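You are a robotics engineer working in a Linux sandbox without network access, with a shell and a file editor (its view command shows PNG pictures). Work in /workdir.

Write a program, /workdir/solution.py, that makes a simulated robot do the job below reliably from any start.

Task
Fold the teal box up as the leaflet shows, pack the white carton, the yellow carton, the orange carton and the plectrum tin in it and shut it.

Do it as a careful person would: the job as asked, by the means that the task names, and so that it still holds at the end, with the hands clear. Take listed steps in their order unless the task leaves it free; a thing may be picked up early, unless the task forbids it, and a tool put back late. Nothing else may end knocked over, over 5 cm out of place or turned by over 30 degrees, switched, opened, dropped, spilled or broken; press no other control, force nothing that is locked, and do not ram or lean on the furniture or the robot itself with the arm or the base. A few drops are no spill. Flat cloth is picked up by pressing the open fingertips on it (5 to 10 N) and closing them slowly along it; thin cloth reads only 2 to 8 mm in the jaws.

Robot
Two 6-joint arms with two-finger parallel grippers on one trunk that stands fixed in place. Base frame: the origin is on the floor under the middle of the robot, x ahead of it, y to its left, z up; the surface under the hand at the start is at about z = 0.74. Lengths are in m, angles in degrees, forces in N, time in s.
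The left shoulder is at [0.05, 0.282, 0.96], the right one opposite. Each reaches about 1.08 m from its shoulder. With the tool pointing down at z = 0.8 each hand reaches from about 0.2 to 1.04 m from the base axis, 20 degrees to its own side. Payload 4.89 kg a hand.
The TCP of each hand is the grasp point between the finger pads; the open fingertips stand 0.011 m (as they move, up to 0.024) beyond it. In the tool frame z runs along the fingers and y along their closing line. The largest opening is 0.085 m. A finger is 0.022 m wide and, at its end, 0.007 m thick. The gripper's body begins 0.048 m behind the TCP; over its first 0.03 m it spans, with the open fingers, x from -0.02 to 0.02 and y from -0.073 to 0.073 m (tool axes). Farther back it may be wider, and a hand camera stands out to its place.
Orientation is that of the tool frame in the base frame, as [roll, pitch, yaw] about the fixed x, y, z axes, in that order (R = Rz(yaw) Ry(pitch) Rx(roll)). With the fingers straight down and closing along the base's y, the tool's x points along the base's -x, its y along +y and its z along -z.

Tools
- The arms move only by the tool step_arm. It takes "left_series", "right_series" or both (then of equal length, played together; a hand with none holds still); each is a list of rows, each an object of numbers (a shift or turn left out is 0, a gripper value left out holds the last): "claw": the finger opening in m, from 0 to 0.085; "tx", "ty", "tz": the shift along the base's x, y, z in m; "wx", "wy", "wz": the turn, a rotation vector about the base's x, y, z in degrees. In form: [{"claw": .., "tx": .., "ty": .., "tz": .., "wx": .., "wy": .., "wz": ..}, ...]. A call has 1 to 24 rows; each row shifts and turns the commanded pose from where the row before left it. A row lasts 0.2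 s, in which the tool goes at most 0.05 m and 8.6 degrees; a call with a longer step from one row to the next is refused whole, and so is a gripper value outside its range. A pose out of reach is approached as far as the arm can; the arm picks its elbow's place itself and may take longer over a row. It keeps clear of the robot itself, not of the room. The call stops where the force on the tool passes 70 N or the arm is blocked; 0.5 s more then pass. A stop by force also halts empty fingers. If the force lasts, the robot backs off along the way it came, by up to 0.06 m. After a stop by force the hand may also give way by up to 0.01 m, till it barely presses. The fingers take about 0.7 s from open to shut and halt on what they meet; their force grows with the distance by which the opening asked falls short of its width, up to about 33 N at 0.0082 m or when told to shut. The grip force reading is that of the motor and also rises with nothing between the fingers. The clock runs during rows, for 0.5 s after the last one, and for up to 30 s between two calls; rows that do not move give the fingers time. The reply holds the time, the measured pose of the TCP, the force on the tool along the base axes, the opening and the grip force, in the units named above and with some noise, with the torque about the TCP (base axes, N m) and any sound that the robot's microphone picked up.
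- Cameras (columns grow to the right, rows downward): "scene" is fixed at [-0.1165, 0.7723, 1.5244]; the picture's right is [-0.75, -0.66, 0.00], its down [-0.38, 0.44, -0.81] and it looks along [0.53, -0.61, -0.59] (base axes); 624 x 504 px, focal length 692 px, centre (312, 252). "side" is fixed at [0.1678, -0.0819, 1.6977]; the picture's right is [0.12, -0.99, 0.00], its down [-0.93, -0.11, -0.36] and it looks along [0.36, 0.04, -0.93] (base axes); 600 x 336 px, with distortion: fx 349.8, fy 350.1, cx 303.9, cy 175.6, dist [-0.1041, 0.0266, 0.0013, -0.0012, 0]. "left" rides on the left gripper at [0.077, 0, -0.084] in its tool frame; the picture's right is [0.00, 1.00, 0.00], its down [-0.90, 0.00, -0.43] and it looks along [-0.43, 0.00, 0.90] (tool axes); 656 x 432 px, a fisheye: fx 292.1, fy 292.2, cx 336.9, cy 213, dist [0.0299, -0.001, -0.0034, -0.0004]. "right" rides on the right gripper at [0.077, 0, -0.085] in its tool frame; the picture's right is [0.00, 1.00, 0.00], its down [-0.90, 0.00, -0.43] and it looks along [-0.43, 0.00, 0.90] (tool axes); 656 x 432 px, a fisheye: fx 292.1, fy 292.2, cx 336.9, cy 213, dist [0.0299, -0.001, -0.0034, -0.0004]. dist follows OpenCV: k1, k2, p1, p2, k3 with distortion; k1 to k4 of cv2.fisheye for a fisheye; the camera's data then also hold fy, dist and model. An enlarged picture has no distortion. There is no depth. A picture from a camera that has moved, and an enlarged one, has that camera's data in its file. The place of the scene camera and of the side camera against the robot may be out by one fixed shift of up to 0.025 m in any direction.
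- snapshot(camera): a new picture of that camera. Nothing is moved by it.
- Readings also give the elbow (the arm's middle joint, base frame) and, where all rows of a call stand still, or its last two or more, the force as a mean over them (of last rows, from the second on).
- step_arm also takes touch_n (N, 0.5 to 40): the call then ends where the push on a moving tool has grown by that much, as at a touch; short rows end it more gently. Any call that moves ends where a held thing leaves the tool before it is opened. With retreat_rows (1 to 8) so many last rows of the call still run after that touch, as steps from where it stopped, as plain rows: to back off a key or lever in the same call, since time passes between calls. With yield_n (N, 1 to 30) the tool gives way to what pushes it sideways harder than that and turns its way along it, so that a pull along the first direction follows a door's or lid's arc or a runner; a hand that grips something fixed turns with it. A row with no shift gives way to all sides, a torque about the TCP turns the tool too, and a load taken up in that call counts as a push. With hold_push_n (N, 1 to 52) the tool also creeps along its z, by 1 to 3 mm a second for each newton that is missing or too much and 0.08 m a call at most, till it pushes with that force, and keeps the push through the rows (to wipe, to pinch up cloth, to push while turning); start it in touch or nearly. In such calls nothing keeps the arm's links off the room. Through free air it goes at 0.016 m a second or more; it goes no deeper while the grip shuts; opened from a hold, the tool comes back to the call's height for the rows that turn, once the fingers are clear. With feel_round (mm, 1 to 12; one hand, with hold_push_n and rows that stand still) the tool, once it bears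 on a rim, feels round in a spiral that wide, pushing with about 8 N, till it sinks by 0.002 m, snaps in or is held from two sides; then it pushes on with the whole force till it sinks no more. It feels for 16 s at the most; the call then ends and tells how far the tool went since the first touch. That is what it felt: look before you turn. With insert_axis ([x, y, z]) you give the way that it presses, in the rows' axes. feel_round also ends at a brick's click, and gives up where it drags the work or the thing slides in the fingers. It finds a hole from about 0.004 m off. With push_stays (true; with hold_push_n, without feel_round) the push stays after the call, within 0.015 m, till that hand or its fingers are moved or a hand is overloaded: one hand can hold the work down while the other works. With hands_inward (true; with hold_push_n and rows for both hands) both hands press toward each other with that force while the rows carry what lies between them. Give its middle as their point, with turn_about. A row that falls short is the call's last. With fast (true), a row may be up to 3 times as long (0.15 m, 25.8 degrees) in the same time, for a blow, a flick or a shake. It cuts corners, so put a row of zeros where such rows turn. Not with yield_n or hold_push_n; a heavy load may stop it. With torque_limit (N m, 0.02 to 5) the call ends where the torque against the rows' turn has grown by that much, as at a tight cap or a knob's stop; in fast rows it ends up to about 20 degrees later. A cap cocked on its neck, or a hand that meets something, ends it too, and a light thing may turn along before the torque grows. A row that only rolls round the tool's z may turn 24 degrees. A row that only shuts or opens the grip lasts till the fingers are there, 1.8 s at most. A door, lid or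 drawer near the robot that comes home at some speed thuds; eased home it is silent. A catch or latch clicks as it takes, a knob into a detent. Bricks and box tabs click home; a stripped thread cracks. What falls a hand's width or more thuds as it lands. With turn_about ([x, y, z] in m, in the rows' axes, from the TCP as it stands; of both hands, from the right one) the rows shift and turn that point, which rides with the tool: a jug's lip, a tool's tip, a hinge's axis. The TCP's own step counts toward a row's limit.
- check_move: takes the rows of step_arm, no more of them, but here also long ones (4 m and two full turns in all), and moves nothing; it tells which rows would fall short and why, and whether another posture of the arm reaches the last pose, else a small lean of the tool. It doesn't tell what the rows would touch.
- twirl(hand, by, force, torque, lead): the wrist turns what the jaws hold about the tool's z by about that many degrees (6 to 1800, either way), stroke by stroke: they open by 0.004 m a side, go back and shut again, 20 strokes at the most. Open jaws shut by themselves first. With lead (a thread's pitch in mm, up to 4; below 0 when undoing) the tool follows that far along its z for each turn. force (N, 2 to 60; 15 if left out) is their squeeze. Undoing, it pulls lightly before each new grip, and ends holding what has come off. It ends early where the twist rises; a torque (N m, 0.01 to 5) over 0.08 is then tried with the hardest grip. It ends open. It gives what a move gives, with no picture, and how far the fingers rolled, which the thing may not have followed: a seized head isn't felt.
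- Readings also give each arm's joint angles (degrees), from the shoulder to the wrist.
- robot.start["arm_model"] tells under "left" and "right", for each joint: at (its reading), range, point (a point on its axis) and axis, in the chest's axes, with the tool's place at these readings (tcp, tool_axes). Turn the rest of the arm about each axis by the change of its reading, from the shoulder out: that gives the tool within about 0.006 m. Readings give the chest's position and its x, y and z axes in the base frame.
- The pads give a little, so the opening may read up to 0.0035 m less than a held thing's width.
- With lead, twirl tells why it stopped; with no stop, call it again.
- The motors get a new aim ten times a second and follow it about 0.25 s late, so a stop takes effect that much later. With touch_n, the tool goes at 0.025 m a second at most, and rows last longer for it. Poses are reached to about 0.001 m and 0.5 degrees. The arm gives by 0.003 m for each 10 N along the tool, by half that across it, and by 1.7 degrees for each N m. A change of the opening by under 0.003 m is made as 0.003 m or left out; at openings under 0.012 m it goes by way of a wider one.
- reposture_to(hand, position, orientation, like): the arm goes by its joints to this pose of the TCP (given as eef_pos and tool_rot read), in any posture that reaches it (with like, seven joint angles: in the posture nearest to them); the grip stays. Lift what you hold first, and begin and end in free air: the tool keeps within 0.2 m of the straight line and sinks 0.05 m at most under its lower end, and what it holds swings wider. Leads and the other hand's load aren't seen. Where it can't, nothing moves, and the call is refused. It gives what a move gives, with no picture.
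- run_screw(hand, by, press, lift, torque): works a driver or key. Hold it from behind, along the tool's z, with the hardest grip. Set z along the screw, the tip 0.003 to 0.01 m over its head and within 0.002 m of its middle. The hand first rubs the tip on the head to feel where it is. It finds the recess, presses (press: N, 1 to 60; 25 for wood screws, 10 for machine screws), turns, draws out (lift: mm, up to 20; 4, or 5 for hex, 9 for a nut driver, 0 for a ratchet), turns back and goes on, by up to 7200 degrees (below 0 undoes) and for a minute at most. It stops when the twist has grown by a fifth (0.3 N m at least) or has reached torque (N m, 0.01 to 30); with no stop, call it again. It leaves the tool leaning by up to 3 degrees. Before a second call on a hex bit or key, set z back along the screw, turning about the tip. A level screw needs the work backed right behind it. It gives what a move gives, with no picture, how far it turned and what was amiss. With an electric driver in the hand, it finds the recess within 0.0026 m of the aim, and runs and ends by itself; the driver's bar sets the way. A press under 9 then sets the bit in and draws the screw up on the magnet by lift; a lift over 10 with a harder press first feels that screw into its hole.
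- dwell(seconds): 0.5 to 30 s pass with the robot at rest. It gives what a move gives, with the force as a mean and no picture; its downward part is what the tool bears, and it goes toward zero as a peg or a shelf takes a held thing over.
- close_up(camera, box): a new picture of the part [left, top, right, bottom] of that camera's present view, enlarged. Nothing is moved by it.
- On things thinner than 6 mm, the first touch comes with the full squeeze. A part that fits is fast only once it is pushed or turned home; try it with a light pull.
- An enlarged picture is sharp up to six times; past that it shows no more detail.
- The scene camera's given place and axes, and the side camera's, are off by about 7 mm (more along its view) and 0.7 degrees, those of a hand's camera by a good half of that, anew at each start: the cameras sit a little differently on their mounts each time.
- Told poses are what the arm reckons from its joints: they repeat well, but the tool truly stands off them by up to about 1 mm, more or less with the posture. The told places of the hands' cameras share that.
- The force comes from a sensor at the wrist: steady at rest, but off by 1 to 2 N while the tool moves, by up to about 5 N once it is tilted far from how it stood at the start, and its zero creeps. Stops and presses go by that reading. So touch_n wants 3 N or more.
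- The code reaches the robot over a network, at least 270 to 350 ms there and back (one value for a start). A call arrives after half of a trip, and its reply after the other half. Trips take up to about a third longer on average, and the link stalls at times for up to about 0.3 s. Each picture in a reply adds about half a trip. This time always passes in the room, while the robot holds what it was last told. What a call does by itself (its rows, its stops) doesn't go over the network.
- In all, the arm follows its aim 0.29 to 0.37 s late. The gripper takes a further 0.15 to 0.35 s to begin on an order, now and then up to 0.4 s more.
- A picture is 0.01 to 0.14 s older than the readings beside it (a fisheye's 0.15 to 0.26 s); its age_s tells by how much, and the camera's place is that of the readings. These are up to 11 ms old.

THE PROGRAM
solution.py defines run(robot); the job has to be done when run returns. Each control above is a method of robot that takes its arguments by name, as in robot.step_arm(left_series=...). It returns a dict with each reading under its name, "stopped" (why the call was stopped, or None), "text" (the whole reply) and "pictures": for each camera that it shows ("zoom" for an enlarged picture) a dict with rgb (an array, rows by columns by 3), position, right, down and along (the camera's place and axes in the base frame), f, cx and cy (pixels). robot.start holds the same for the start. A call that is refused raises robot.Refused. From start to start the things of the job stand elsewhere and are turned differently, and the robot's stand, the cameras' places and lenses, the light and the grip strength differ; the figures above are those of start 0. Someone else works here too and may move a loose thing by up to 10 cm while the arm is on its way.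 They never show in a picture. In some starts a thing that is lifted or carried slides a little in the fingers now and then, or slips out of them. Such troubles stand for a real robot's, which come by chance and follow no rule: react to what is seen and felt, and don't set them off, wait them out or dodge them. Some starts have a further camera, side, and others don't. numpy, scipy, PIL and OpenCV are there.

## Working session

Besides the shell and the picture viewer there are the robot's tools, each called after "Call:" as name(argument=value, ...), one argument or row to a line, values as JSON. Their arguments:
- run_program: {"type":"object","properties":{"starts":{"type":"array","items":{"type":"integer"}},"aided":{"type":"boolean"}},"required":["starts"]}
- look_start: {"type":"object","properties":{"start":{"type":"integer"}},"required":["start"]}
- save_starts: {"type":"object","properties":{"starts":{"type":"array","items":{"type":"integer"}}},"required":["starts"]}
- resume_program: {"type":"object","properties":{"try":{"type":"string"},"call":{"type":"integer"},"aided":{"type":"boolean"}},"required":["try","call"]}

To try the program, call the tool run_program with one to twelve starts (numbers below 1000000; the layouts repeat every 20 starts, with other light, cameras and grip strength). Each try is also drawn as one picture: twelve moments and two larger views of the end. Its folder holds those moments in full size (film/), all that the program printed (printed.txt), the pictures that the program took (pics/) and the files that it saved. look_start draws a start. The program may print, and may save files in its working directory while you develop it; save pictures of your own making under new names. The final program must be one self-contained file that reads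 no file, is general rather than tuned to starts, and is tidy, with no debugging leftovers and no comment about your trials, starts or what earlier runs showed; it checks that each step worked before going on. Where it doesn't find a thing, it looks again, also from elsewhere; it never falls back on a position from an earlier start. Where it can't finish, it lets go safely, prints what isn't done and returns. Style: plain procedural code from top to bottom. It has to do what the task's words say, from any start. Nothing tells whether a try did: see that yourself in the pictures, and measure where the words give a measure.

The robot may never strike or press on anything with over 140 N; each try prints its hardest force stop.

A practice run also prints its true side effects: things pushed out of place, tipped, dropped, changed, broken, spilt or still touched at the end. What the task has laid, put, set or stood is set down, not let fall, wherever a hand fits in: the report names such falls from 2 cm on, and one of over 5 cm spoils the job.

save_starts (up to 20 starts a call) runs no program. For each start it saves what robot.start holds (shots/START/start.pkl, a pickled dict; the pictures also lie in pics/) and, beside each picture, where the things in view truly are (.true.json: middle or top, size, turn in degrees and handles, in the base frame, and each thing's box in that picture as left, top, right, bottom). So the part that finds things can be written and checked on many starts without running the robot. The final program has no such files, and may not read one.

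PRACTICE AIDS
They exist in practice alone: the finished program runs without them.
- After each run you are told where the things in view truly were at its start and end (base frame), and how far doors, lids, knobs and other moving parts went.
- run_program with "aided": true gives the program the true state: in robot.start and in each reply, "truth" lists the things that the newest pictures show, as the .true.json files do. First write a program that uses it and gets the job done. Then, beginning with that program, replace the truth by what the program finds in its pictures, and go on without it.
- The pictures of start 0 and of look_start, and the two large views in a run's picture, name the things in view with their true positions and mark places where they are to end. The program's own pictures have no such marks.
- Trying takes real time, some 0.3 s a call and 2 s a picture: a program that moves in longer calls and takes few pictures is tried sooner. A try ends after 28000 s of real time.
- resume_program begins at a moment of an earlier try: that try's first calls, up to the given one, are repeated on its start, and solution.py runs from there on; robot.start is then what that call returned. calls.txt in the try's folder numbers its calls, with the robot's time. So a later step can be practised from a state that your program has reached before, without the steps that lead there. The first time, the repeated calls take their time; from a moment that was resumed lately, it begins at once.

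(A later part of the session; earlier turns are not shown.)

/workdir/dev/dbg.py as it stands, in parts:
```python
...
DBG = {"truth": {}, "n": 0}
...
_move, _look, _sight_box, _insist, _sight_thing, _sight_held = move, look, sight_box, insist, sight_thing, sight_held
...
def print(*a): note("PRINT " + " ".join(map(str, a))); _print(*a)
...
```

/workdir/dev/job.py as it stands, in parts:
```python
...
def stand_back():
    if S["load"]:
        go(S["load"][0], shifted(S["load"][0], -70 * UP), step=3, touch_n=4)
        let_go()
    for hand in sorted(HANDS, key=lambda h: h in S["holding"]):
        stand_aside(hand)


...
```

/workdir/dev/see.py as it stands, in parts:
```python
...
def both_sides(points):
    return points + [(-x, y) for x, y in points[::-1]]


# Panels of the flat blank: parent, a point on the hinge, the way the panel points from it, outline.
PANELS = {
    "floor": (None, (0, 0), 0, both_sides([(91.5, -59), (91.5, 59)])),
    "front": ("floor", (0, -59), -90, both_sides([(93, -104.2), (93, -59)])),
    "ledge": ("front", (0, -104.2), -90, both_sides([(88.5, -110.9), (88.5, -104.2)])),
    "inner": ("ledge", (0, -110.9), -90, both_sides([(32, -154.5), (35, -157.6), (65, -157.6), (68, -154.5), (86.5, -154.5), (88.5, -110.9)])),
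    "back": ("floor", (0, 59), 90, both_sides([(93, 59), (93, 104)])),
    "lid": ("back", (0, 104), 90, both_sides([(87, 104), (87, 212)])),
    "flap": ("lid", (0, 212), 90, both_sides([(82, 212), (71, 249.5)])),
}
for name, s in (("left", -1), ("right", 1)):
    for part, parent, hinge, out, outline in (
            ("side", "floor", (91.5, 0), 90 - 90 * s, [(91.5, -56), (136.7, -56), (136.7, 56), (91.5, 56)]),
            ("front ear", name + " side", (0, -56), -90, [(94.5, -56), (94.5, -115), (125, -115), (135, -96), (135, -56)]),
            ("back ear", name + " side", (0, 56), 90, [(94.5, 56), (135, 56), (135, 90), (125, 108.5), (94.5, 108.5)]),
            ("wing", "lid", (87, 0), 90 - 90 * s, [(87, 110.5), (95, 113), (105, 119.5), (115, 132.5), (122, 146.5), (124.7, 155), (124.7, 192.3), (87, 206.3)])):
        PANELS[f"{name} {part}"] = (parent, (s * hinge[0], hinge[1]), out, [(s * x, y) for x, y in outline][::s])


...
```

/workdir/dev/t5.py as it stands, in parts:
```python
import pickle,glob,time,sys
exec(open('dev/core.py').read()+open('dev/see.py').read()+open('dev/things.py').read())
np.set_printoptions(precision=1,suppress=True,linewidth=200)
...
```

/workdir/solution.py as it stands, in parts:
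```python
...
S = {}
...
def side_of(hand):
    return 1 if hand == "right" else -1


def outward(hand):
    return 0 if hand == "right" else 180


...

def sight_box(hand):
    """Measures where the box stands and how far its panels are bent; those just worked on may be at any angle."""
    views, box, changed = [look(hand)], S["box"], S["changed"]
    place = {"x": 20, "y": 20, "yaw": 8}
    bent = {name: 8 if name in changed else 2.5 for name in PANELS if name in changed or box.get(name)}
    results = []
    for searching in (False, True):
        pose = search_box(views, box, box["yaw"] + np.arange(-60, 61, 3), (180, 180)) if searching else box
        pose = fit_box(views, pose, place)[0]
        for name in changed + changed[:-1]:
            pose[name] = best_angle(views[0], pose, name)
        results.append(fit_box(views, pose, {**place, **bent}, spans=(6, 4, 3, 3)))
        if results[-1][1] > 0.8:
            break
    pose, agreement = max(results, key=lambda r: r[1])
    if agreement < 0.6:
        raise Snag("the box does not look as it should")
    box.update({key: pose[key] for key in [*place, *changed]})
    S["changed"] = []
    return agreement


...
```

```bash
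cd /workdir && sed -n 760,1212p solution.py
```

```text
        raise Snag("the ear is not between the fingers")
    go(hand, *[pinch(80, a, 0) for a in np.linspace(first, 153, 21)], still=10)
    go(hand, *[pinch(80, a, 0) for a in np.linspace(153, 90, 9)[1:]], pinch(88, 90, 0), pinch(88, 90, 24), still=2)
    go(hand, pinch(88, 90, 24, 90), step=20)
    S["box"][name] = 85
    confirm(hand, name, 65)


def start_roll():
    """Creases the inner wall, which then stands up as a handle for the front wall."""
    hold("left", -42, -88, -90, opening=0, camera=-90, lean=22)
    crease("right", "inner", (15, -107.5), 0, 47.5, 100, ajar=55)
    S["box"]["inner"] = 24
    confirm("right", "inner", 15)


def ray(a):
    """The way a panel points that lay toward the front and has been swung up by a."""
    return np.array([0, -cosd(a), sind(a)])


def raise_front():
    def pinch(wall, slope, opening, r=22):
        return tip(np.array([15, -59, 1.5]) + 45.2 * ray(wall) + r * ray(slope), attitude(0, 90 - slope, -90), opening)

    hold("left", -48, 55, -90)
    S["changed"] = ["front"]
    go("right", above(pinch(0, 70, 70, 75), 110), pinch(0, 70, 70, 75), pinch(0, 70, 70))
    go("right", pinch(0, 70, 0), still=2)
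    if gap("right") < 1:
        raise Snag("the inner wall is not between the fingers")
    go("right", *[pinch(a, 70 + 0.42 * a, 0) for a in np.linspace(0, 78, 7)[1:]], step=6)
    go("right", pinch(62, 96, 0), pinch(45, 85, 0), pinch(45, 85, 70), pinch(45, 85, 70, 70), step=15)
    S["box"].update(front=37, inner=24)
    confirm("right", "front", 26)


def on_inner_wall(x, wall, roll, r, off=0):
    """A point on the back of the inner wall and its normal, with the front wall at wall and rolled in by roll."""
    normal = ray(wall + roll - 90)
    return np.array([x, -59, 1.5]) + 45.2 * ray(wall) + 6.7 * ray(wall + roll / 2) + r * ray(wall + roll) + (1.5 + off) * normal, normal


def straddle(hand, y, z, lean=0, slack=1):
    """Waypoint with one finger outside the upright front wall and the other inside the box, at y and z."""
    R = attitude(outward(hand), lean, -90, 15 * side_of(hand))
    return tip([48 if hand == "right" else -32, y, z], R, (y + 60.5 + slack) / cosd(lean), np.sign(R.apply([0, 1, 0])[1]))


def squeeze(hand):
    for y in (-41, -45, -49, -52):
        go(hand, straddle(hand, y, 12 - (y + 41) / 6), still=2)
    set_jaws(hand, 0)


def roll_front():
    """One hand stands the front wall up and tips the inner wall over; the other squeezes the two together."""
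    def push(wall, roll, lean, r, off=0):
        (p, normal), R = on_inner_wall(32, wall, roll, r, off), attitude(-90, lean, -90, 12)
        return tip(p + 5 * normal + R.apply([6, 0, 5]), R)

    hold("left", -48, 55, -90)
    S["changed"] = ["front", "inner"]
    first = push(40, 40, 12, 22, off=12)
    go("right", above(first, 125), above(first, 90), first)
    go("right", push(45, 48, 12, 22), push(60, 52, 4, 22), push(70, 60, -8, 20), push(75, 72, -16, 19), push(78, 84, -20, 18),
       push(80, 96, -22, 18), push(83, 106, -24, 19), push(88, 118, -26, 21), step=4)
    if np.linalg.norm(force("right")) > 25:
        raise Snag("the inner wall is caught on the ears")
    go("left", risen("left"), straddle("left", -21, 88, 18, 12), straddle("left", -21, 44, 18, 12))
    go("left", straddle("left", -20, 36, 18, 3), straddle("left", -21, 28, 14), step=4, still=2)
    go("right", shifted("right", [5, -5, 30]), over_ledge(70), step=20)
    go("left", straddle("left", -26, 20, 8), straddle("left", -32, 14.5, 3), straddle("left", -37, 12), step=3, still=1)
    squeeze("left")
    if gap("left") > 13:
        go("right", straddle("right", -24, 70, slack=5), slowly(8, straddle("right", -24, 12, slack=5)), straddle("right", -33, 12), still=2)
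        squeeze("right")
        set_jaws("right", 40)
        go("right", risen("right", 70), over_ledge(70), step=20)
    locked = 6 < gap("left") < 13 and lock_front()
    set_jaws("left", 85)
    go("left", risen("left"), step=10)
    if not locked:
        raise Snag("the tabs have not clicked into the floor")
    S["box"].update({name: 90 for name in PANELS if "side" in name or "front" in name}, inner=90)
    S["changed"] = []
    stand_aside("right")
    retire("left")
    sight_box("left")


def over_ledge(z):
    return tip([55, -55, z], attitude(-90, 0, 0, 14))


def lock_front():
    """Presses on top of the squeezed wall, harder and harder. True once its tabs have clicked."""
    move({"left": [shifted("left", -3 * UP)], "right": [over_ledge(52)]})
    for z in (37, 33, 29, 26, 23, 20):
        go("right", over_ledge(z), step=2.5, still=2)
        if S["clicks"] >= 2:
            break
    go("right", over_ledge(70))
    return S["clicks"] >= 2


def fold_wing(hand):
    s, name = side_of(hand), hand + " wing"
    hold(other(hand), -45 * s, 160, outward(hand), watch=110)
    crease(hand, name, (87 * s, 173), -90, 38, 168, 2)
    S["box"][name] = 92
    confirm(hand, name, 82, 110)


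def fold_flap():
    """The flap is bent less than square: its spring against the front wall is what keeps the lid shut."""
    hold("left", -45, 160, 90, lean=24, watch=110)
    crease("right", "flap", (42, 212), 0, 36.5, 126, 1)
    S["box"]["flap"] = 55
    confirm("right", "flap", 40, 110)


def raise_back():
    """Lifts lid and back wall by a wing; they then stay half up."""
    def pinch(wall, opening, depth=14):
        return tip(np.array([86, 59, 1.5]) + 103 * ray(180 - wall) + depth * ray(90 - wall), attitude(-90, wall - 30, -90), opening)

    hold("left", -35, -22, opening=0, camera=-90, lean=15, watch=110)
    S["changed"] = ["back"]
    go("right", pinch(0, 36, 75), pinch(0, 36))
    go("right", pinch(0, 0), still=1)
    if gap("right") < 1:
        raise Snag("the wing is not between the fingers")
    go("right", *[pinch(a, 0) for a in np.linspace(0, 88, 12)[1:]], step=12, still=10)
    go("right", *[pinch(a, 0) for a in np.linspace(88, 52, 6)[1:]], step=12)
    go("right", pinch(52, 36), still=1)
    go("right", pinch(52, 36, 75))
    S["box"]["back"] = 41
    confirm("right", "back", 30)


def shut_lid():
    """The rear finger swings the lid over while the front finger tucks the flap in behind the front wall."""
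    def rear(p, lean, opening):
        R = attitude(0, lean, -90)
        return tip(p, R, opening, np.sign(R.apply([0, 1, 0])[1]))

    def behind(wall, off=0):
        return rear([30, 60.5 + 153 * cosd(wall) + off, 153 * sind(wall) - 14], 0, 80)

    def on_lid(angle, r):
        return np.array([30, 60, 46.5]) + r * ray(90 - angle) + 1.5 * ray(180 - angle)

    def tuck(angle, flap, opening=None):
        p = on_lid(angle, 72)
        d = p - (on_lid(angle, 108) - 1.5 * ray(180 - angle) + 23 * ray(90 - angle - flap) + 1.5 * ray(180 - angle - flap))
        return rear(p, np.degrees(np.arctan2(d[2], d[1])), opening or np.linalg.norm(d))

    retire("right")
    sight_box("right")
    press_on("left", tip([-58, -59, 51], attitude(-90, 20, -90, -24)), push=25)
    S["holding"]["left"] = -58, -59
    sight_box("right")
    S["box"].update(back=45, lid=45, flap=50)
    S["changed"] = ["back", "lid", "flap"]
    first = behind(36, 12)
    go("right", risen("right", 160), above(first, 160), first)
    go("right", *[behind(a) for a in (40, 50, 60, 70, 80)], step=12)
    gently("right", *[rear(on_lid(a, r), lean, 80) for a, r, lean in ((10, 88, 0), (25, 82, -4), (40, 76, -12))], tuck(55, 35, 80), step=5)
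    gently("right", *[tuck(55, 35, opening) for opening in (74, 68, 62)], tuck(56, 35), tuck(56, 60), step=2, still=2)
    gently("right", tuck(57, 78), tuck(59, 95), tuck(62, 112), step=2, still=2)
    gently("right", tuck(68, 110), tuck(74, 106), step=3)
    gently("right", rear(on_lid(75, 72), 10, 50), rear(on_lid(76, 72), 3, 62), rear(on_lid(77, 72), 0, 75), step=2, still=1)
    gently("right", rear(on_lid(85, 74), 0, 75), rear(on_lid(91, 76), 0, 75), step=4, still=5)
    stand_aside("left")
    go("right", risen("right", 110), step=10, still=5)
    retire("right")
    pose, agreement = fit_box([look("right")], {**S["box"], "back": 88, "lid": 93, "flap": 86}, {"x": 20, "y": 20, "yaw": 8, "back": 3, "lid": 8})
    if agreement < 0.7 or pose["back"] + pose["lid"] < 172:
        raise Snag("the lid has not stayed down")


# ---------------------------------------------------------------- handling the cartons and the tin

def width_of(name):
    return 48 if name == TIN else 32


def height_of(name):
    return 16 if name == TIN else 20


def core_of(name, at, yaw):
    """Points along a thing's middle; it reaches half its width beyond them."""
    return at[:2] + np.outer([0] if name == TIN else [-29, -15, 0, 15, 29], heading(yaw)[:2])


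def room(points, name):
    """Distance from these points to the nearest thing other than that one."""
    return min(np.linalg.norm(points[:, None] - core_of(n, t["at"], t["yaw"]), axis=2).min() - width_of(n) / 2 for n, t in S["things"].items() if n != name)


def grip_heading(name):
    """Where the camera points when the jaws stand across a thing."""
    thing = S["things"][name]
    if name != TIN:
        return 180 + wrapped(thing["yaw"], 180)
    return max((180, 210, 150, 240, 120, 270), key=lambda a: min(30, room(thing["at"][:2] + np.outer([-38, 38], heading(a + 90)[:2]), name)))


def pick_up(hand, name):
    thing, wide, first = S["things"][name], width_of(name) + 16, grip_heading(name)

    def at(height, opening=wide):
        return spot(thing["at"] + height * UP, attitude(first + wrapped(grip_heading(name) - first, 180)), opening)

    go(hand, risen(hand, 110), above(at(35), 110), at(35), still=1)
    for _ in range(4):
        moved = sight_thing(hand, name)
        go(hand, above(at(35), 75 if moved > 20 else 0), at(35), still=1)
        if moved < 3:
            break
    else:
        raise Snag("it does not lie still")
    gently(hand, at(-12), step=5, limit=5)
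    go(hand, at(-12, width_of(name) - 3), still=2)
    S["load"] = hand, name
    check_load()
    go(hand, at(18, width_of(name) - 3), step=12)


def put_down(hand, name, at, camera, route):
    """Carries what a hand holds along a route of fingertip places and sets it down with its top at at."""
    R, opening = attitude(camera), S["aim"][hand][2]
    go(hand, *[spot(p, R, opening) for p in route], step=25, still=1)
    check_load()
    held = {"at": fingertips(hand) + 12 * UP, "yaw": camera} if name == TIN else sight_held(hand, name)
    twist = turned(wrapped(camera - held["yaw"], 180))
    p = at + twist.apply(fingertips(hand) - held["at"])
    go(hand, spot([*p[:2], route[-1][2]], twist * R, opening))
    go(hand, slowly(5, spot(p + 8 * UP, twist * R, opening)), spot(p - 6 * UP, twist * R, opening), step=2, touch_n=4)
    if fingertips(hand)[2] > p[2] + 8:
        raise Snag("it met something on the way down")
    let_go()
    S["things"][name].update(at=at, yaw=camera)
    go(hand, spot(at + 55 * UP, R, width_of(name) + 8), step=15, still=1)
    if sight_thing(hand, name) > 10:
        raise Snag("it does not lie where it was put")


def let_go():
    hand, name = S["load"]
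    S["load"] = None
    go(hand, S["aim"][hand][:2] + (width_of(name) + 8,), still=2)
    go(hand, shifted(hand, 25 * UP), step=12)


def hand_for(name):
    return "left" if S["things"][name]["at"][1] > S["box"]["y"] else "right"


def clearance(name, at, yaw, y):
    """How far a thing at that place is from the work: the strip round y, and all that the blank slides over."""
    core, outline = core_of(name, at, yaw), np.vstack([points[::2] for points, _ in RIMS.values()])
    swept = np.vstack([turned(a).apply(outline)[:, :2] + [u, v] for u, v, a in slide_path(S["box"], (S["station"][0], y, -90))[::2]])
    return min(abs(core[:, 1] - y).min() - 174, np.linalg.norm(core[:, None] - swept, axis=2).min() - 10) - width_of(name) / 2


def in_the_way(y):
    return [name for name, thing in S["things"].items() if clearance(name, thing["at"], thing["yaw"], y) < 0]


def move_aside(name):
    if S["attempt"]:
        hunt(name)
    thing, table, hand = S["things"][name], S["table"], hand_for(name)
    stand_aside(other(hand))
    pick_up(hand, name)
    places = [np.array([x, y, S["box"]["z"] + height_of(name)]) for x in np.arange(max(table["edge"] + 80, 380), min(table["leaflet"] - 130, 680), 20)
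              for y in np.arange(-440, 441, 20) if (y - S["box"]["y"]) * side_of(hand) < 0]
    for place in sorted(places, key=lambda p: np.linalg.norm(p - thing["at"])):
        if room(core_of(name, place, 0), name) > width_of(name) / 2 + 35 and clearance(name, place, 0, S["station"][1]) > 20:
            return put_down(hand, name, place, 180, [place + 18 * UP])
    raise GiveUp(f"there is no free place for the {name}")


def lies_at(name, x):
    thing = S["things"][name]
    askew = 0 if name == TIN else abs(wrapped(thing["yaw"] - S["box"]["yaw"] - 90, 180))
    return np.linalg.norm((local(thing["at"]) - [x, 3, 0])[:2]) < 8 and askew < 8


def pack(name, x):
    if S["attempt"]:
        hunt(name)
    hand = hand_for(name)
    s = side_of(hand)
    stand_aside(other(hand))
    retire(hand)
    sight_box(hand)
    if lies_at(name, x):
        return
    pick_up(hand, name)
    route = [world([165 * s, 0, 38]), world([135 * s, 0, 65]), world([x, 3, 65])]
    put_down(hand, name, world([x, 3, 3 + height_of(name)]), S["box"]["yaw"] + (outward(hand) if name == TIN else -90) + 360,
             route[2 * (abs(local(fingertips(hand))[0]) < 90):])


def close_ranks():
    """Pushes the cartons together to the left, which makes room for the tin."""
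    R = attitude(0)
    stand_aside("left")
    retire("right")
    sight_box("right")
    go("right", tip([75, 3, 80], R, 30), tip([75, 3, 55], R, 30))
    gently("right", tip([75, 3, 13], R, 30), step=5, limit=5)
    go("right", tip([32, 3, 13], R, 30), step=5)
    go("right", tip([40, 3, 13], R, 30), tip([40, 3, 75], R, 30), tip([-30, 3, 130], R, 60), still=1)
    for name, x in zip(CARTONS, (-27, -59, 5)):
        S["things"][name]["at"] = world([x, 3, 23])
    if sight_thing("right", CARTONS[2]) > 10:
        raise Snag("the cartons do not lie side by side")


# ---------------------------------------------------------------- the job

def look_round(places):
    """Both hands look from these fingertip places (x, y, distance to either side, height, camera, lean, toward)."""
    views = []
    for x, y, spread, height, camera, lean, toward in places:
        move({hand: [spot([x, y - spread * side_of(hand), S["box"]["z"] + height], attitude(180 + camera * side_of(hand), lean, -toward * side_of(hand)))]
              for hand in HANDS}, still=1)
        views += [look(hand) for hand in HANDS]
    return views


def survey():
    """Finds the blank, trues the hands' cameras on it, feels the table's height and finds the things to pack."""
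    box = S["box"]
    move({hand: [risen(hand, 345)] for hand in HANDS})
    views = look_round([(470, 0, 190, 345, 0, 12, 0), (630, 0, 190, 345, 0, 8, 0)])
    box.update(search_box(views, {**box, "x": 550, "y": 0}, range(-180, 180, 4), (300, 350)))
    x, y, _ = world([0, 45, 0])
    views += look_round([(x - 20, y, 110, 215, 90, 0, 0), (x - 60, y, 150, 190, 0, 15, 90)])
    pose, agreement = fit_box(views, box, {"x": 30, "y": 30, "yaw": 10, "z": 5}, True, (14, 10, 6, 4, 3, 3))
    if agreement < 0.8:
        raise Snag("the flat blank is not clearly seen")
    box.update(pose)
    upright = turned(-box["yaw"]) * attitude(180)
    go("right", tip([0, 0, 75], upright), tip([0, 0, 15], upright))
    if not go("right", tip([0, 0, -12], upright), step=1.5, touch_n=4):
        raise Snag("no table under the finger")
    box["z"] = fingertips("right")[2] - 3 + 0.3 * force("right")[2]
    go("right", risen("right"), spot([x - 60, y - 150, box["z"] + 190], attitude(180, 15, -90)), still=1)
    pose, agreement = fit_box(views + [look("right")], box, {"x": 30, "y": 30, "yaw": 10}, True, (10, 6, 4, 3, 3))
    box.update(pose)
    if fit_box([look("right")], box, {"x": 1, "y": 1}, spans=(3,))[1] < 0.8:
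        raise Snag("the blank has been moved")
    S["table"] = measure_table(views[:4])
    find_things(views)


def station(near, far, wish):
    """A place for the box with that much room before and behind its middle, as near to wish as may be."""
    return max(S["table"]["edge"] + near, min(wish, S["table"]["leaflet"] - far)), S["station"][1], -90


def stand_back():
    if S["load"]:
        go(S["load"][0], shifted(S["load"][0], -70 * UP), step=3, touch_n=4)
        let_go()
    for hand in sorted(HANDS, key=lambda h: h in S["holding"]):
        stand_aside(hand)


def insist(what, step, *arguments):
    """Runs a step till its own checks pass."""
    for S["attempt"] in range(6):
        try:
            if S["attempt"]:
                stand_back()
            if S["attempt"] and S["things"]:
                hand = "left" if "left" in "".join(S["changed"]) else "right"
                retire(hand, 70)
                sight_box(hand)
            return step(*arguments)
        except Snag as snag:
            print(f"Trying again to {what}: {snag}")
    raise GiveUp(f"could not {what}")


def prepare():
    insist("find the blank and the things to pack", survey)
    S["station"] = 0, 0, -90
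    S["station"] = station(183, 275, 520)
    y = min(range(-50, 51, 10), key=lambda y: (len(in_the_way(y)), abs(y)))
    S["station"] = S["station"][0], y, -90
    for name in in_the_way(y):
        insist(f"move the {name} aside", move_aside, name)


def fold_tray():
    for hand in ("right", "left"):
        insist(f"fold the {hand} side", fold_side, hand)
    for hand in ("left", "right"):
        insist(f"fold the {hand} front ear", fold_ear, hand, "front")
    insist("crease the inner wall", start_roll)
    insist("raise the front wall", raise_front)
    insist("roll the front wall", roll_front)


def fold_lid():
    S["station"] = station(95, 305, 500)
    for hand in ("left", "right"):
        insist(f"fold the {hand} back ear", fold_ear, hand, "back")
    insist("fold the right wing", fold_wing, "right")
    insist("fold the flap", fold_flap)
    insist("fold the left wing", fold_wing, "left")
    S["station"] = station(95, 250, 500)
    insist("raise the back wall", raise_back)


def fill():
    S["station"] = None
    for name, x in zip(CARTONS, (-6, -55, 43)):
        insist(f"pack the {name}", pack, name, x)
    insist("push the cartons together", close_ranks)
    insist(f"pack the {TIN}", pack, TIN, 51)


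def begin(robot):
    S.update(robot=robot, reply=robot.start, holding={}, load=None, station=None, attempt=0, clicks=0, changed=[], things={},
             gain={}, fix={hand: np.zeros(6) for hand in HANDS},
             box={"x": 500.0, "y": 0.0, "z": 740.0, "yaw": -90.0, **dict.fromkeys(list(PANELS)[1:], 0.0)})
    S["aim"] = {hand: measured(hand) + (round(gap(hand)),) for hand in HANDS}


def run(robot):
    begin(robot)
    try:
        prepare()
        fold_tray()
        fold_lid()
        fill()
        insist("shut the lid", shut_lid)
        print("The box is folded, packed and shut.")
    except (GiveUp, robot.Refused) as reason:
        print(f"The job is not done: {reason}")
    for _ in range(3):
        try:
            return stand_back()
        except (Snag, robot.Refused) as reason:
            print(f"The hands are not clear yet: {reason}")
```

```bash
cd /workdir && ls; ls start0/pics; find . -iname "*leaf*" | head; cat dev/mk.py; cat dev/dbg.py
```

```text
dev
pics
runs
shots
solution.py
start0
000_left.json
000_left.png
000_right.json
000_right.png
000_scene.json
000_scene.png
000_side.json
000_side.png
"""mk.py [final] [aided] [stop=words] [from=RUN:STEP] [exp=file]"""
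import sys, glob, pickle, base64, os, ast
os.chdir('/workdir')
a = dict((x.split('=') + [True])[:2] for x in sys.argv[1:])
s = ''.join(open(f'dev/{n}.py').read() for n in ('core', 'see', 'things', 'track', 'fold', 'job'))
if 'final' not in a:
    if 'exp' in a: s += open(f"dev/{a['exp']}.py").read()
    s += open('dev/dbg.py').read() + f"AIDED = {'aided' in a}\nSTOP = {a.get('stop')!r}\n"
    if 'from' in a:
        r, k = a['from'].split(':'); d = glob.glob(f'runs/{r}*')[0]
        def states(d):
            f = open(d + '/states.pkl', 'rb'); out = []
            while True:
                try: out.append(pickle.load(f))
                except EOFError: return out
        st = states(d); x = [x for x in st if x['steps'] == int(k)][0]
        import re
        m = re.search(r'b64decode\("(.*)"\)', open(d + '/solution.py').read())
        x['first'] = st[0]['S'] if st[0]['steps'] == 1 else pickle.loads(base64.b64decode(m.group(1)))['first']
        s += f'RESUME = pickle.loads(base64.b64decode("{base64.b64encode(pickle.dumps(x)).decode()}"))\n'
        print(os.path.basename(d), 'call', x['n'], 't', x['t'], [l.strip() for l in open(d + '/calls.txt') if l.split()[0] == str(x['n'])])
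    else: s += 'RESUME = None\n'
ast.parse(s); open('solution.py', 'w').write(s)
os.system('python3 -m pyflakes solution.py 2>/dev/null | head')


# ================================================================ development hooks
import pickle, base64, sys
np.set_printoptions(precision=1, suppress=True, linewidth=200)
LOG = open("log.txt", "w")
DBG = {"truth": {}, "n": 0}
NAMES = {"front wall": "front", "wall top": "ledge", "inner wall": "inner", "back wall": "back", "lid": "lid", "lid flap": "flap", "left lid wing": "left wing", "right lid wing": "right wing"}
def note(s):
    LOG.write(s + "\n"); LOG.flush()
def caller(skip=("move", "go", "gently", "_move", "dmove", "dsight_box", "dlook", "caller", "<listcomp>")):
    f, out = sys._getframe(), []
    while f and len(out) < 2:
        if f.f_code.co_name not in skip: out.append(f.f_code.co_name)
        f = f.f_back
    return "<".join(out)
def true_box():
    T = DBG["truth"]; out = {}
    if "teal box" in T:
        b = T["teal box"]; out.update(x=1000 * b["centre"][0], y=1000 * b["centre"][1], yaw=b["yaw"])
    for n, t in T.items():
        if n.startswith("teal box ") and "now" in t:
            out[NAMES.get(n[9:], n[9:])] = t["now"]
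    return out
def short(n): return "".join(w[0] for w in n.split()).upper() if " " in n else n
class Spy:
    def __init__(s, robot): s.robot = robot; s.Refused = robot.Refused; s.start = robot.start
    def __getattr__(s, name):
        def call(**k):
            r = getattr(s.robot, name)(**k); DBG["n"] += 1
            if name == "snapshot": DBG["raw"] = r["pictures"][k["camera"]]["rgb"]
            if "truth" in r: DBG["truth"] = {t["name"]: t for t in r["truth"]}
            return r
        return call
_move, _look, _sight_box, _insist, _sight_thing, _sight_held = move, look, sight_box, insist, sight_thing, sight_held
def dmove(paths, **k):
    try: return _move(paths, **k)
    finally:
        r = S["reply"]; s = f"#{DBG['n']} t={r['t']} {caller()}"
        for h in paths:
            s += f" {h[0]} {local(fingertips(h))} err {local(measured(h)[0]) - local(S['aim'][h][0])} F {turned(-S['box']['yaw']).apply(force(h))} o {gap(h):.1f}" + (f" g {r[h + '_gripper_force']:.0f}" if r[h + '_gripper_force'] > 3 else "")
        for h in set(S["holding"]) - set(paths): s += f" | hold {turned(-S['box']['yaw']).apply(force(h))}"
        if r["stopped"]: s += " STOP " + r["stopped"][:110]
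        extra = [l for l in r["text"].split("\n") if not re.match(r"(left|right)_(eef|tool|ft|opening|gripper|joint|elbow|mean|still)|(left|right) joints allow|chest|t:|stopped", l)]
        note(s + " " + " ".join(extra)[:300])
def dlook(hand):
    v = DBG["view"] = _look(hand)
    pickle.dump(dict(n=DBG["n"], where=caller(), view={**v, "rgb": DBG["raw"]}, gain=S["gain"][hand], box=dict(S["box"]), fix=S["fix"], truth=DBG["truth"], true=true_box(), things=S.get("things"), tips=fingertips(hand)), open("views.pkl", "ab"))
    return v
def dsight_box(hand):
    before, ch = dict(S["box"]), list(S["changed"]); agr = -1
    try:
        agr = _sight_box(hand)
        return agr
    finally:
        b, t = S["box"], true_box()
        if "ledge" in t and "inner" in t: split = f" split {t['ledge']:.0f}/{t['inner']:.0f}"; t["inner"] = (t["inner"] + t["ledge"]) / 2
        else: split = ""
        t.pop("ledge", 0)
        s = f"#{DBG['n']} BOX {caller()} {agr:.2f} {np.array([b['x'], b['y'], b['yaw']])} moved {np.array([b[k] - before[k] for k in ('x', 'y', 'yaw')])}"
        if "x" in t: s += f" err {np.array([b['x'] - t['x'], b['y'] - t['y'], wrapped(b['yaw'] - t['yaw'])])}"
        s += " " + " ".join(f"{'*' * (k in ch)}{short(k)}={b[k]:.0f}" + (f"({t[k]:.0f})" if k in t and abs(t[k] - b[k]) > 2 else "") for k in list(PANELS)[1:] if k in ch or abs(b[k] - t.get(k, b[k])) > 4 or abs(b[k] - before[k]) > 4)
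        note(s + (split if "inner" in ch or "front" in ch else ""))
def dthing(f):
    def g(hand, name):
        r = f(hand, name); th = r if isinstance(r, dict) else S["things"][name]; t = DBG["truth"].get(name)
        s = f"#{DBG['n']} THING {f.__name__} {name} local {local(th['at'])} yaw {th['yaw']:.0f} " + (f"score {r['score']:.2f} off {th['at'] - fingertips(hand)}" if isinstance(r, dict) else f"moved {r:.1f}")
        if t: s += f" err {th['at'] - 1000 * np.array(t['centre']) - height_of(name) / 2 * UP} {wrapped(th['yaw'] - t['yaw'], 180):.0f} tilt {t['tilt']}"
        note(s); return r
    return g
def dinsist(what, step, *a):
    DBG["steps"] = DBG.get("steps", 0) + 1
    if RESUME and DBG["steps"] <= RESUME["steps"]:
        if DBG["steps"] == RESUME["steps"]: S.update(RESUME["S"])
        elif DBG["steps"] == 1: S.update({k: v for k, v in RESUME["first"].items()})
        return
    note(f"== {DBG['steps']} {what}")
    _insist(what, step, *a)
    state = {k: v for k, v in S.items() if k not in ("robot", "reply")}
    pickle.dump(dict(steps=DBG["steps"], t=S["reply"]["t"], n=DBG["n"], S=state), open("states.pkl", "ab"))
    if DBG["steps"] == 1: note(f"z {S['box']['z']:.1f} table {S['table']} fix {S['fix']}")
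    if STOP and STOP in what: raise GiveUp("stop")
_print = print
def print(*a): note("PRINT " + " ".join(map(str, a))); _print(*a)
move, look, sight_box, insist, sight_thing, sight_held = dmove, dlook, dsight_box, dinsist, dthing(_sight_thing), dthing(_sight_held)
_run = run
def run(robot):
    if RESUME:
        DBG["n"] = RESUME["n"]
        if "left_eef_pos" not in robot.start: robot.start = robot.dwell(seconds=0.5); DBG["n"] += 1
    _run(Spy(robot))
    if DBG["truth"]: peek("end")
def peek(what="", hand=None):
    r = S["robot"].snapshot(camera=hand or "scene"); t = true_box()
    note(f"#{DBG['n']} <{what}> " + " ".join(f"{short(k)}={v:.1f}" for k, v in t.items() if abs(v) > 1))
def zoom(hand, p, half):
    v = _look(hand); c = project(v, world(p)[None])[0]
    S["robot"].close_up(camera=hand, box=[int(max(0, c[0] - half)), int(max(0, c[1] - half * .66)), int(min(655, c[0] + half)), int(min(431, c[1] + half * .66))])
```

```bash
cd /workdir && ls runs | head -8; ls runs/001*/pics runs/002*/pics 2>/dev/null | head -40; ls pics | head
```

```text
002_start0
003_start0
004_start14
005_start14
006_start14
007_start14
008_start14
009_start14
runs/002_start0/pics:
000_left.json
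000_left.png
000_right.json
000_right.png
000_scene.json
000_scene.png
000_side.json
000_side.png
001_zoom.json
001_zoom.png
002_zoom.json
002_zoom.png
004_zoom.json
004_zoom.png
007_right.json
007_right.png
008_zoom.json
008_zoom.png
```

View /workdir/runs/002_start0/pics/008_zoom.png

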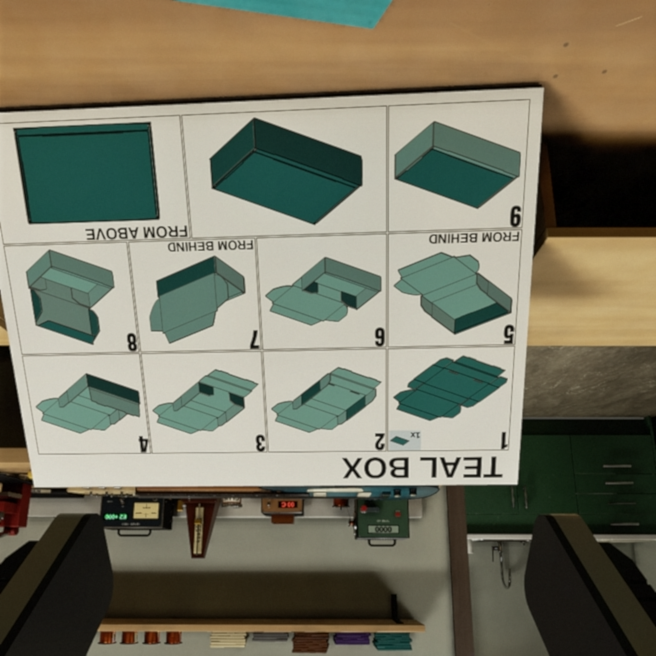

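View /workdir/runs/002_start0/pics/002_zoom.png

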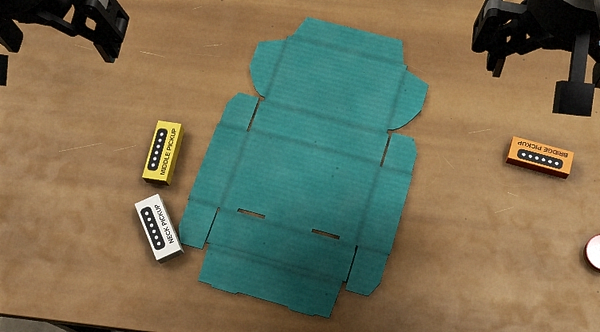

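```bash
cd /workdir && cp -r dev/old dev/old_bak 2>/dev/null; mkdir -p dev/v2 && cp dev/{core,see,things,track,fold,job,dbg}.py dev/v2/ && python3 - <<'E'
import re
def sub(f,a,b):
    s=open(f).read(); assert s.count(a)==1,(f,a,s.count(a)); open(f,'w').write(s.replace(a,b))
import glob
f=[x for x in glob.glob('dev/*.py') if 'def sight_box' in open(x).read() and x[4:-3] in ('core','see','things','track','fold','job')][0]
sub(f,'''    S["changed"] = []
    return agreement
''','''    S["changed"] = []
''')
sub('dev/job.py','''    for S["attempt"] in range(6):
        try:
            if S["attempt"]:
                stand_back()
            if S["attempt"] and S["things"]:
''','''    for attempt in range(6):
        S["attempt"] = attempt
        try:
            if attempt:
                stand_back()
            if attempt and S["things"]:
''')
sub('dev/job.py','''print(f"The job is not done: {reason}")''','''print(f"The job is not done: {reason}. That step and all after it are left.")''')
sub('dev/dbg.py','''    before, ch = dict(S["box"]), list(S["changed"]); agr = -1
    try:
        agr = _sight_box(hand)
        return agr
    finally:
''','''    before, ch = dict(S["box"]), list(S["changed"]); DBG["agr"] = []
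    try:
        _sight_box(hand)
    finally:
        agr = max(DBG["agr"][1::2] or [-1])
''')
sub('dev/dbg.py','''def dthing(f):''','''_fit_box = fit_box
def fit_box(*a, **k):
    r = _fit_box(*a, **k); DBG.setdefault("agr", []).append(r[1]); return r
def dthing(f):''')
sub('dev/see.py','''for name, s in (("left", -1), ("right", 1)):
    for part, parent, hinge, out, outline in (
            ("side", "floor", (91.5, 0), 90 - 90 * s, [(91.5, -56), (136.7, -56), (136.7, 56), (91.5, 56)]),
            ("front ear", name + " side", (0, -56), -90, [(94.5, -56), (94.5, -115), (125, -115), (135, -96), (135, -56)]),
            ("back ear", name + " side", (0, 56), 90, [(94.5, 56), (135, 56), (135, 90), (125, 108.5), (94.5, 108.5)]),
            ("wing", "lid", (87, 0), 90 - 90 * s, [(87, 110.5), (95, 113), (105, 119.5), (115, 132.5), (122, 146.5), (124.7, 155), (124.7, 192.3), (87, 206.3)])):
        PANELS[f"{name} {part}"] = (parent, (s * hinge[0], hinge[1]), out, [(s * x, y) for x, y in outline][::s])
''','')
sub('dev/see.py','''    "flap": ("lid", (0, 212), 90, both_sides([(82, 212), (71, 249.5)])),
}
''','''    "flap": ("lid", (0, 212), 90, both_sides([(82, 212), (71, 249.5)])),
    **side_panels("left"),
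    **side_panels("right"),
}
''')
sub('dev/see.py','''# Panels of the flat blank''','''def side_panels(hand):
    s, side = side_of(hand), hand + " side"
    panels = {
        "side": ("floor", (91.5, 0), outward(hand), [(91.5, -56), (136.7, -56), (136.7, 56), (91.5, 56)]),
        "front ear": (side, (0, -56), -90, [(94.5, -56), (94.5, -115), (125, -115), (135, -96), (135, -56)]),
        "back ear": (side, (0, 56), 90, [(94.5, 56), (135, 56), (135, 90), (125, 108.5), (94.5, 108.5)]),
        "wing": ("lid", (87, 0), outward(hand), [(87, 110.5), (95, 113), (105, 119.5), (115, 132.5), (122, 146.5), (124.7, 155), (124.7, 192.3), (87, 206.3)]),
    }
    return {f"{hand} {part}": (parent, (s * hinge[0], hinge[1]), out, [(s * x, y) for x, y in outline][::s])
            for part, (parent, hinge, out, outline) in panels.items()}


# Panels of the flat blank''')
E
cp solution.py /tmp/before.py; python3 dev/mk.py final; python3 - <<'E'
import importlib.util
def load(p):
    s=importlib.util.spec_from_file_location('m',p); m=importlib.util.module_from_spec(s); s.loader.exec_module(m); return m
a,b=load('/tmp/before.py'),load('/workdir/solution.py')
print(a.PANELS==b.PANELS, list(a.PANELS)==list(b.PANELS))
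# undefined global names
import ast,builtins,symtable
src=open('/workdir/solution.py').read(); t=symtable.symtable(src,'s','exec'); used=set()
def walk(t):
    for s in t.get_symbols():
        if s.is_global() and s.is_referenced():
            used.add(s.get_name())
            if not hasattr(b,s.get_name()) and not hasattr(builtins,s.get_name()): print('undefined',t.get_name(),s.get_name())
        if t.get_type()=='function' and s.is_local() and not s.is_referenced() and not s.is_free() and s.get_name()!='_' and not any(c.lookup(s.get_name()).is_free() for c in t.get_children() if s.get_name() in c.get_identifiers()): print('unused',t.get_name(),s.get_name())
    for c in t.get_children(): walk(c)
walk(t)
print([n for n in vars(b) if n not in used and not n.startswith('__')])
E
rm -rf dev/old_bak; df -h /workdir | tail -1; du -sh runs
```

```text
True True
undefined top name
undefined top panel
undefined top points
undefined top normals
unused move still
unused genexpr .0
unused genexpr .0
unused side_panels s
unused grid step
unused genexpr .0
unused misses p
unused genexpr .0
unused genexpr .0
unused genexpr .0
unused tins_in around
unused tins_in wall
unused tins_in n
unused find_things finder
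unused find_things height
unused genexpr .0
unused hunt others
unused genexpr .0
unused bend r
unused genexpr .0
unused clearance outline
unused in_the_way y
unused look_round x
unused look_round y
unused look_round spread
unused look_round height
unused look_round camera
unused look_round lean
unused look_round toward
['rim_of', 'run']
/dev/vda        252G  4.4G   77G   6% /
2.9G	runs
```

Call:
run_program(
  starts=[60,61,62,63,64,65,66,67,68,69],
  aided=false,
)

```text
start 60: the program ran to its end; ended at 782 s after 325 calls; force stops 0; side effects: none; picture: runs/063_start60/film.png
truly, at the start (base frame, m): teal box middle [0.498, 0.055, 0.742], turned -99.0 degrees; white carton middle [0.418, 0.225, 0.75], turned 33.0 degrees; teal box inside top [0.5, 0.055, 0.743], turned -99.0 degrees; yellow carton middle [0.521, 0.242, 0.75], turned -2.0 degrees; orange carton middle [0.574, -0.253, 0.75], turned 80.0 degrees; plectrum tin middle [0.453, -0.338, 0.748], turned 120.0 degrees; teal box right lid wing middle [0.641, -0.072, 0.742], turned to 0.0 degrees (shut 90.0, open 0.0); teal box left lid wing middle [0.673, 0.132, 0.742], turned to 0.0 degrees (shut 90.0, open 0.0); teal box right back ear middle [0.56, -0.07, 0.742], turned to 0.0 degrees (shut 90.0, open 0.0); teal box left back ear middle [0.596, 0.155, 0.742], turned to 0.0 degrees (shut 90.0, open 0.0); teal box left side middle [0.516, 0.168, 0.742], turned to -0.0 degrees (shut 90.0, open 0.0); teal box right side middle [0.48, -0.057, 0.742], turned to -0.0 degrees (shut 90.0, open 0.0); teal box lid flap middle [0.726, 0.019, 0.741], turned to 0.0 degrees (shut 90.0, open 0.0); teal box lid middle [0.654, 0.03, 0.742], turned to 0.0 degrees (shut 90.0, open 0.0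); box folding leaflet middle [0.908, 0.005, 0.873], turned -87.0 degrees; teal box back wall middle [0.579, 0.043, 0.742], turned to 0.0 degrees (shut 90.0, open 0.0)
truly, at the end (base frame, m): teal box middle [0.495, 0.005, 0.741], turned -92.0 degrees; white carton middle [0.496, 0.032, 0.753], turned -2.0 degrees; teal box inside top [0.496, 0.005, 0.743], turned -92.0 degrees; yellow carton middle [0.497, 0.064, 0.753], turned -2.0 degrees; orange carton middle [0.494, 0.0, 0.753], turned -2.0 degrees; plectrum tin middle [0.494, -0.048, 0.751], turned -152.0 degrees; teal box right lid wing middle [0.497, -0.082, 0.769], turned to 89.3 degrees (shut 90.0, open 0.0); teal box right side middle [0.492, -0.086, 0.764], turned to 90.9 degrees (shut 90.0, open 0.0); teal box left lid wing middle [0.502, 0.093, 0.769], turned to 88.9 degrees (shut 90.0, open 0.0); teal box left side middle [0.497, 0.097, 0.764], turned to 90.9 degrees (shut 90.0, open 0.0); teal box right front ear middle [0.437, -0.056, 0.764], turned to 89.6 degrees (shut 90.0, open 0.0); teal box left front ear middle [0.441, 0.07, 0.764], turned to 89.6 degrees (shut 90.0, open 0.0); teal box right back ear middle [0.549, -0.062, 0.764], turned to 89.4 degrees (shut 90.0, open 0.0); teal box left back ear middle [0.552, 0.07, 0.764], turned to 89.4 degrees (shut 90.0, open 0.0); teal box lid middle [0.502, 0.005, 0.785], turned to 94.1 degrees (shut 90.0, open 0.0); teal box wall top middle [0.439, 0.007, 0.787], turned to 81.7 degrees (shut 90.0, open 0.0)
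truly, parts that move: teal box right lid wing turns from 90 (shut) to 0 (open) degrees: 0 at the start, 0 to 165 on the way, 89.3 at the end; teal box left lid wing turns from 90 (shut) to 0 (open) degrees: 0 at the start, 0 to 163.5 on the way, 88.9 at the end; teal box right back ear turns from 90 (shut) to 0 (open) degrees: 0 at the start, -76.8 to 149.3 on the way, 89.4 at the end; teal box left back ear turns from 90 (shut) to 0 (open) degrees: 0 at the start, -76.2 to 149.4 on the way, 89.4 at the end; teal box left side turns from 90 (shut) to 0 (open) degrees: -0 at the start, -0 to 160.1 on the way, 90.9 at the end; teal box right side turns from 90 (shut) to 0 (open) degrees: -0 at the start, -0 to 160.3 on the way, 90.9 at the end; teal box lid flap turns from 90 (shut) to 0 (open) degrees: 0 at the start, 0 to 98.5 on the way, 85.5 at the end; teal box lid turns from 90 (shut) to 0 (open) degrees: 0 at the start, -2.4 to 94.1 on the way, 94.1 at the end
The box is folded, packed and shut.

start 61: the program ran to its end; ended at 759 s after 318 calls; force stops 0; side effects: none; picture: runs/063_start61/film.png
truly, at the start (base frame, m): teal box middle [0.612, -0.071, 0.741], turned -99.0 degrees; white carton middle [0.511, 0.273, 0.75], turned 40.0 degrees; teal box inside top [0.614, -0.071, 0.743], turned -99.0 degrees; yellow carton middle [0.632, 0.3, 0.75], turned 38.0 degrees; orange carton middle [0.655, -0.317, 0.75], turned -125.0 degrees; plectrum tin middle [0.522, -0.313, 0.748], turned -169.0 degrees; teal box left front ear middle [0.546, 0.055, 0.741], turned to -0.0 degrees (shut 90.0, open 0.0); teal box left side middle [0.629, 0.042, 0.741], turned to 0.0 degrees (shut 90.0, open 0.0); teal box right front ear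 middle [0.512, -0.171, 0.741], turned to -0.0 degrees (shut 90.0, open 0.0); teal box right side middle [0.595, -0.184, 0.741], turned to 0.0 degrees (shut 90.0, open 0.0); teal box left back ear middle [0.71, 0.03, 0.741], turned to 0.0 degrees (shut 90.0, open 0.0); teal box right back ear middle [0.676, -0.195, 0.741], turned to 0.0 degrees (shut 90.0, open 0.0); teal box front wall middle [0.531, -0.058, 0.741], turned to -0.0 degrees (shut 90.0, open 0.0); teal box wall top middle [0.506, -0.055, 0.741], turned to -0.0 degrees (shut 90.0, open 0.0); teal box left lid wing middle [0.787, 0.008, 0.741], turned to 0.0 degrees (shut 90.0, open 0.0); teal box inner wall middle [0.481, -0.051, 0.741], turned to -0.0 degrees (shut 90.0, open 0.0)
truly, at the end (base frame, m): teal box middle [0.498, 0.003, 0.741], turned -92.0 degrees; white carton middle [0.5, 0.03, 0.753], turned -3.0 degrees; teal box inside top [0.499, 0.003, 0.743], turned -92.0 degrees; yellow carton middle [0.502, 0.062, 0.753], turned -3.0 degrees; orange carton middle [0.496, -0.002, 0.753], turned 177.0 degrees; plectrum tin middle [0.497, -0.05, 0.751], turned -81.0 degrees; teal box right side middle [0.494, -0.088, 0.764], turned to 90.8 degrees (shut 90.0, open 0.0); teal box right lid wing middle [0.499, -0.084, 0.768], turned to 89.1 degrees (shut 90.0, open 0.0); teal box left side middle [0.502, 0.094, 0.764], turned to 90.4 degrees (shut 90.0, open 0.0); teal box left lid wing middle [0.506, 0.089, 0.768], turned to 91.2 degrees (shut 90.0, open 0.0); teal box left front ear middle [0.444, 0.068, 0.764], turned to 89.6 degrees (shut 90.0, open 0.0); teal box right front ear middle [0.439, -0.057, 0.764], turned to 89.6 degrees (shut 90.0, open 0.0); teal box right back ear middle [0.551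, -0.065, 0.764], turned to 89.4 degrees (shut 90.0, open 0.0); teal box left back ear middle [0.556, 0.066, 0.764], turned to 89.4 degrees (shut 90.0, open 0.0); teal box wall top middle [0.442, 0.005, 0.787], turned to 80.3 degrees (shut 90.0, open 0.0); teal box lid middle [0.505, 0.003, 0.784], turned to 95.0 degrees (shut 90.0, open 0.0)
truly, parts that move: teal box left front ear turns from 90 (shut) to 0 (open) degrees: -0 at the start, -77.5 to 152.1 on the way, 89.6 at the end; teal box left side turns from 90 (shut) to 0 (open) degrees: 0 at the start, 0 to 160.5 on the way, 90.4 at the end; teal box right front ear turns from 90 (shut) to 0 (open) degrees: -0 at the start, -77 to 152.2 on the way, 89.6 at the end; teal box right side turns from 90 (shut) to 0 (open) degrees: 0 at the start, 0 to 160.3 on the way, 90.8 at the end; teal box left back ear turns from 90 (shut) to 0 (open) degrees: 0 at the start, -77.4 to 147.6 on the way, 89.4 at the end; teal box right back ear turns from 90 (shut) to 0 (open) degrees: 0 at the start, -77 to 148.9 on the way, 89.4 at the end; teal box front wall turns from 90 (shut) to 0 (open) degrees: -0 at the start, -0.1 to 90.6 on the way, 89.4 at the end; teal box wall top turns from 90 (shut) to 0 (open) degrees: -0 at the start, -0 to 97.9 on the way, 80.3 at the end
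The box is folded, packed and shut.

start 62: the program ran to its end; ended at 824 s after 334 calls; force stops 0; side effects: none; picture: runs/063_start62/film.png
truly, at the start (base frame, m): teal box middle [0.463, -0.009, 0.741], turned -108.0 degrees; white carton middle [0.465, 0.221, 0.75], turned -117.0 degrees; teal box inside top [0.464, -0.009, 0.743], turned -108.0 degrees; yellow carton middle [0.582, 0.245, 0.75], turned -96.0 degrees; orange carton middle [0.524, -0.244, 0.75], turned 113.0 degrees; plectrum tin middle [0.417, -0.265, 0.748], turned -151.0 degrees; teal box right lid wing middle [0.585, -0.156, 0.741], turned to 0.0 degrees (shut 90.0, open 0.0); teal box right back ear middle [0.506, -0.142, 0.741], turned to 0.0 degrees (shut 90.0, open 0.0); teal box left side middle [0.497, 0.1, 0.741], turned to 0.0 degrees (shut 90.0, open 0.0); teal box left back ear middle [0.574, 0.076, 0.741], turned to 0.0 degrees (shut 90.0, open 0.0); teal box lid flap middle [0.682, -0.078, 0.741], turned to 0.0 degrees (shut 90.0, open 0.0); teal box left front ear middle [0.417, 0.126, 0.741], turned to -0.0 degrees (shut 90.0, open 0.0); teal box lid middle [0.614, -0.056, 0.741], turned to -0.0 degrees (shut 90.0, open 0.0); teal box left lid wing middle [0.647, 0.041, 0.741], turned to 0.0 degrees (shut 90.0, open 0.0); teal box right side middle [0.428, -0.117, 0.741], turned to 0.0 degrees (shut 90.0, open 0.0); box folding leaflet middle [0.872, -0.015, 0.873], turned -82.0 degrees
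truly, at the end (base frame, m): teal box middle [0.5, 0.0, 0.741], turned -91.0 degrees; white carton middle [0.501, 0.026, 0.753], turned 179.0 degrees; teal box inside top [0.501, 0.0, 0.743], turned -91.0 degrees; yellow carton middle [0.502, 0.058, 0.753], turned 179.0 degrees; orange carton middle [0.502, -0.006, 0.753], turned 179.0 degrees; plectrum tin middle [0.5, -0.053, 0.751], turned -62.0 degrees; teal box right lid wing middle [0.503, -0.087, 0.769], turned to 89.4 degrees (shut 90.0, open 0.0); teal box right side middle [0.498, -0.091, 0.764], turned to 90.8 degrees (shut 90.0, open 0.0); teal box left lid wing middle [0.506, 0.087, 0.769], turned to 89.2 degrees (shut 90.0, open 0.0); teal box left side middle [0.501, 0.091, 0.764], turned to 91.0 degrees (shut 90.0, open 0.0); teal box right front ear middle [0.443, -0.062, 0.764], turned to 89.6 degrees (shut 90.0, open 0.0); teal box left front ear middle [0.445, 0.063, 0.764], turned to 89.6 degrees (shut 90.0, open 0.0); teal box right back ear middle [0.555, -0.066, 0.764], turned to 89.4 degrees (shut 90.0, open 0.0); teal box left back ear middle [0.556, 0.065, 0.763], turned to 89.4 degrees (shut 90.0, open 0.0); teal box lid middle [0.507, 0.0, 0.785], turned to 94.1 degrees (shut 90.0, open 0.0); teal box wall top middle [0.444, 0.001, 0.787], turned to 81.9 degrees (shut 90.0, open 0.0)
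truly, parts that move: teal box right lid wing turns from 90 (shut) to 0 (open) degrees: 0 at the start, 0 to 164.8 on the way, 89.4 at the end; teal box right back ear turns from 90 (shut) to 0 (open) degrees: 0 at the start, -77.9 to 149.1 on the way, 89.4 at the end; teal box left side turns from 90 (shut) to 0 (open) degrees: 0 at the start, 0 to 160.3 on the way, 91 at the end; teal box left back ear turns from 90 (shut) to 0 (open) degrees: 0 at the start, -76.9 to 149.5 on the way, 89.4 at the end; teal box lid flap turns from 90 (shut) to 0 (open) degrees: 0 at the start, 0 to 96.9 on the way, 85.5 at the end; teal box left front ear turns from 90 (shut) to 0 (open) degrees: -0 at the start, -77 to 152.3 on the way, 89.6 at the end; teal box lid turns from 90 (shut) to 0 (open) degrees: -0 at the start, -0.1 to 94.1 on the way, 94.1 at the end; teal box left lid wing turns from 90 (shut) to 0 (open) degrees: 0 at the start, 0 to 164.6 on the way, 89.2 at the end
Trying again to pack the white carton: the white carton is not in sight
The box is folded, packed and shut.

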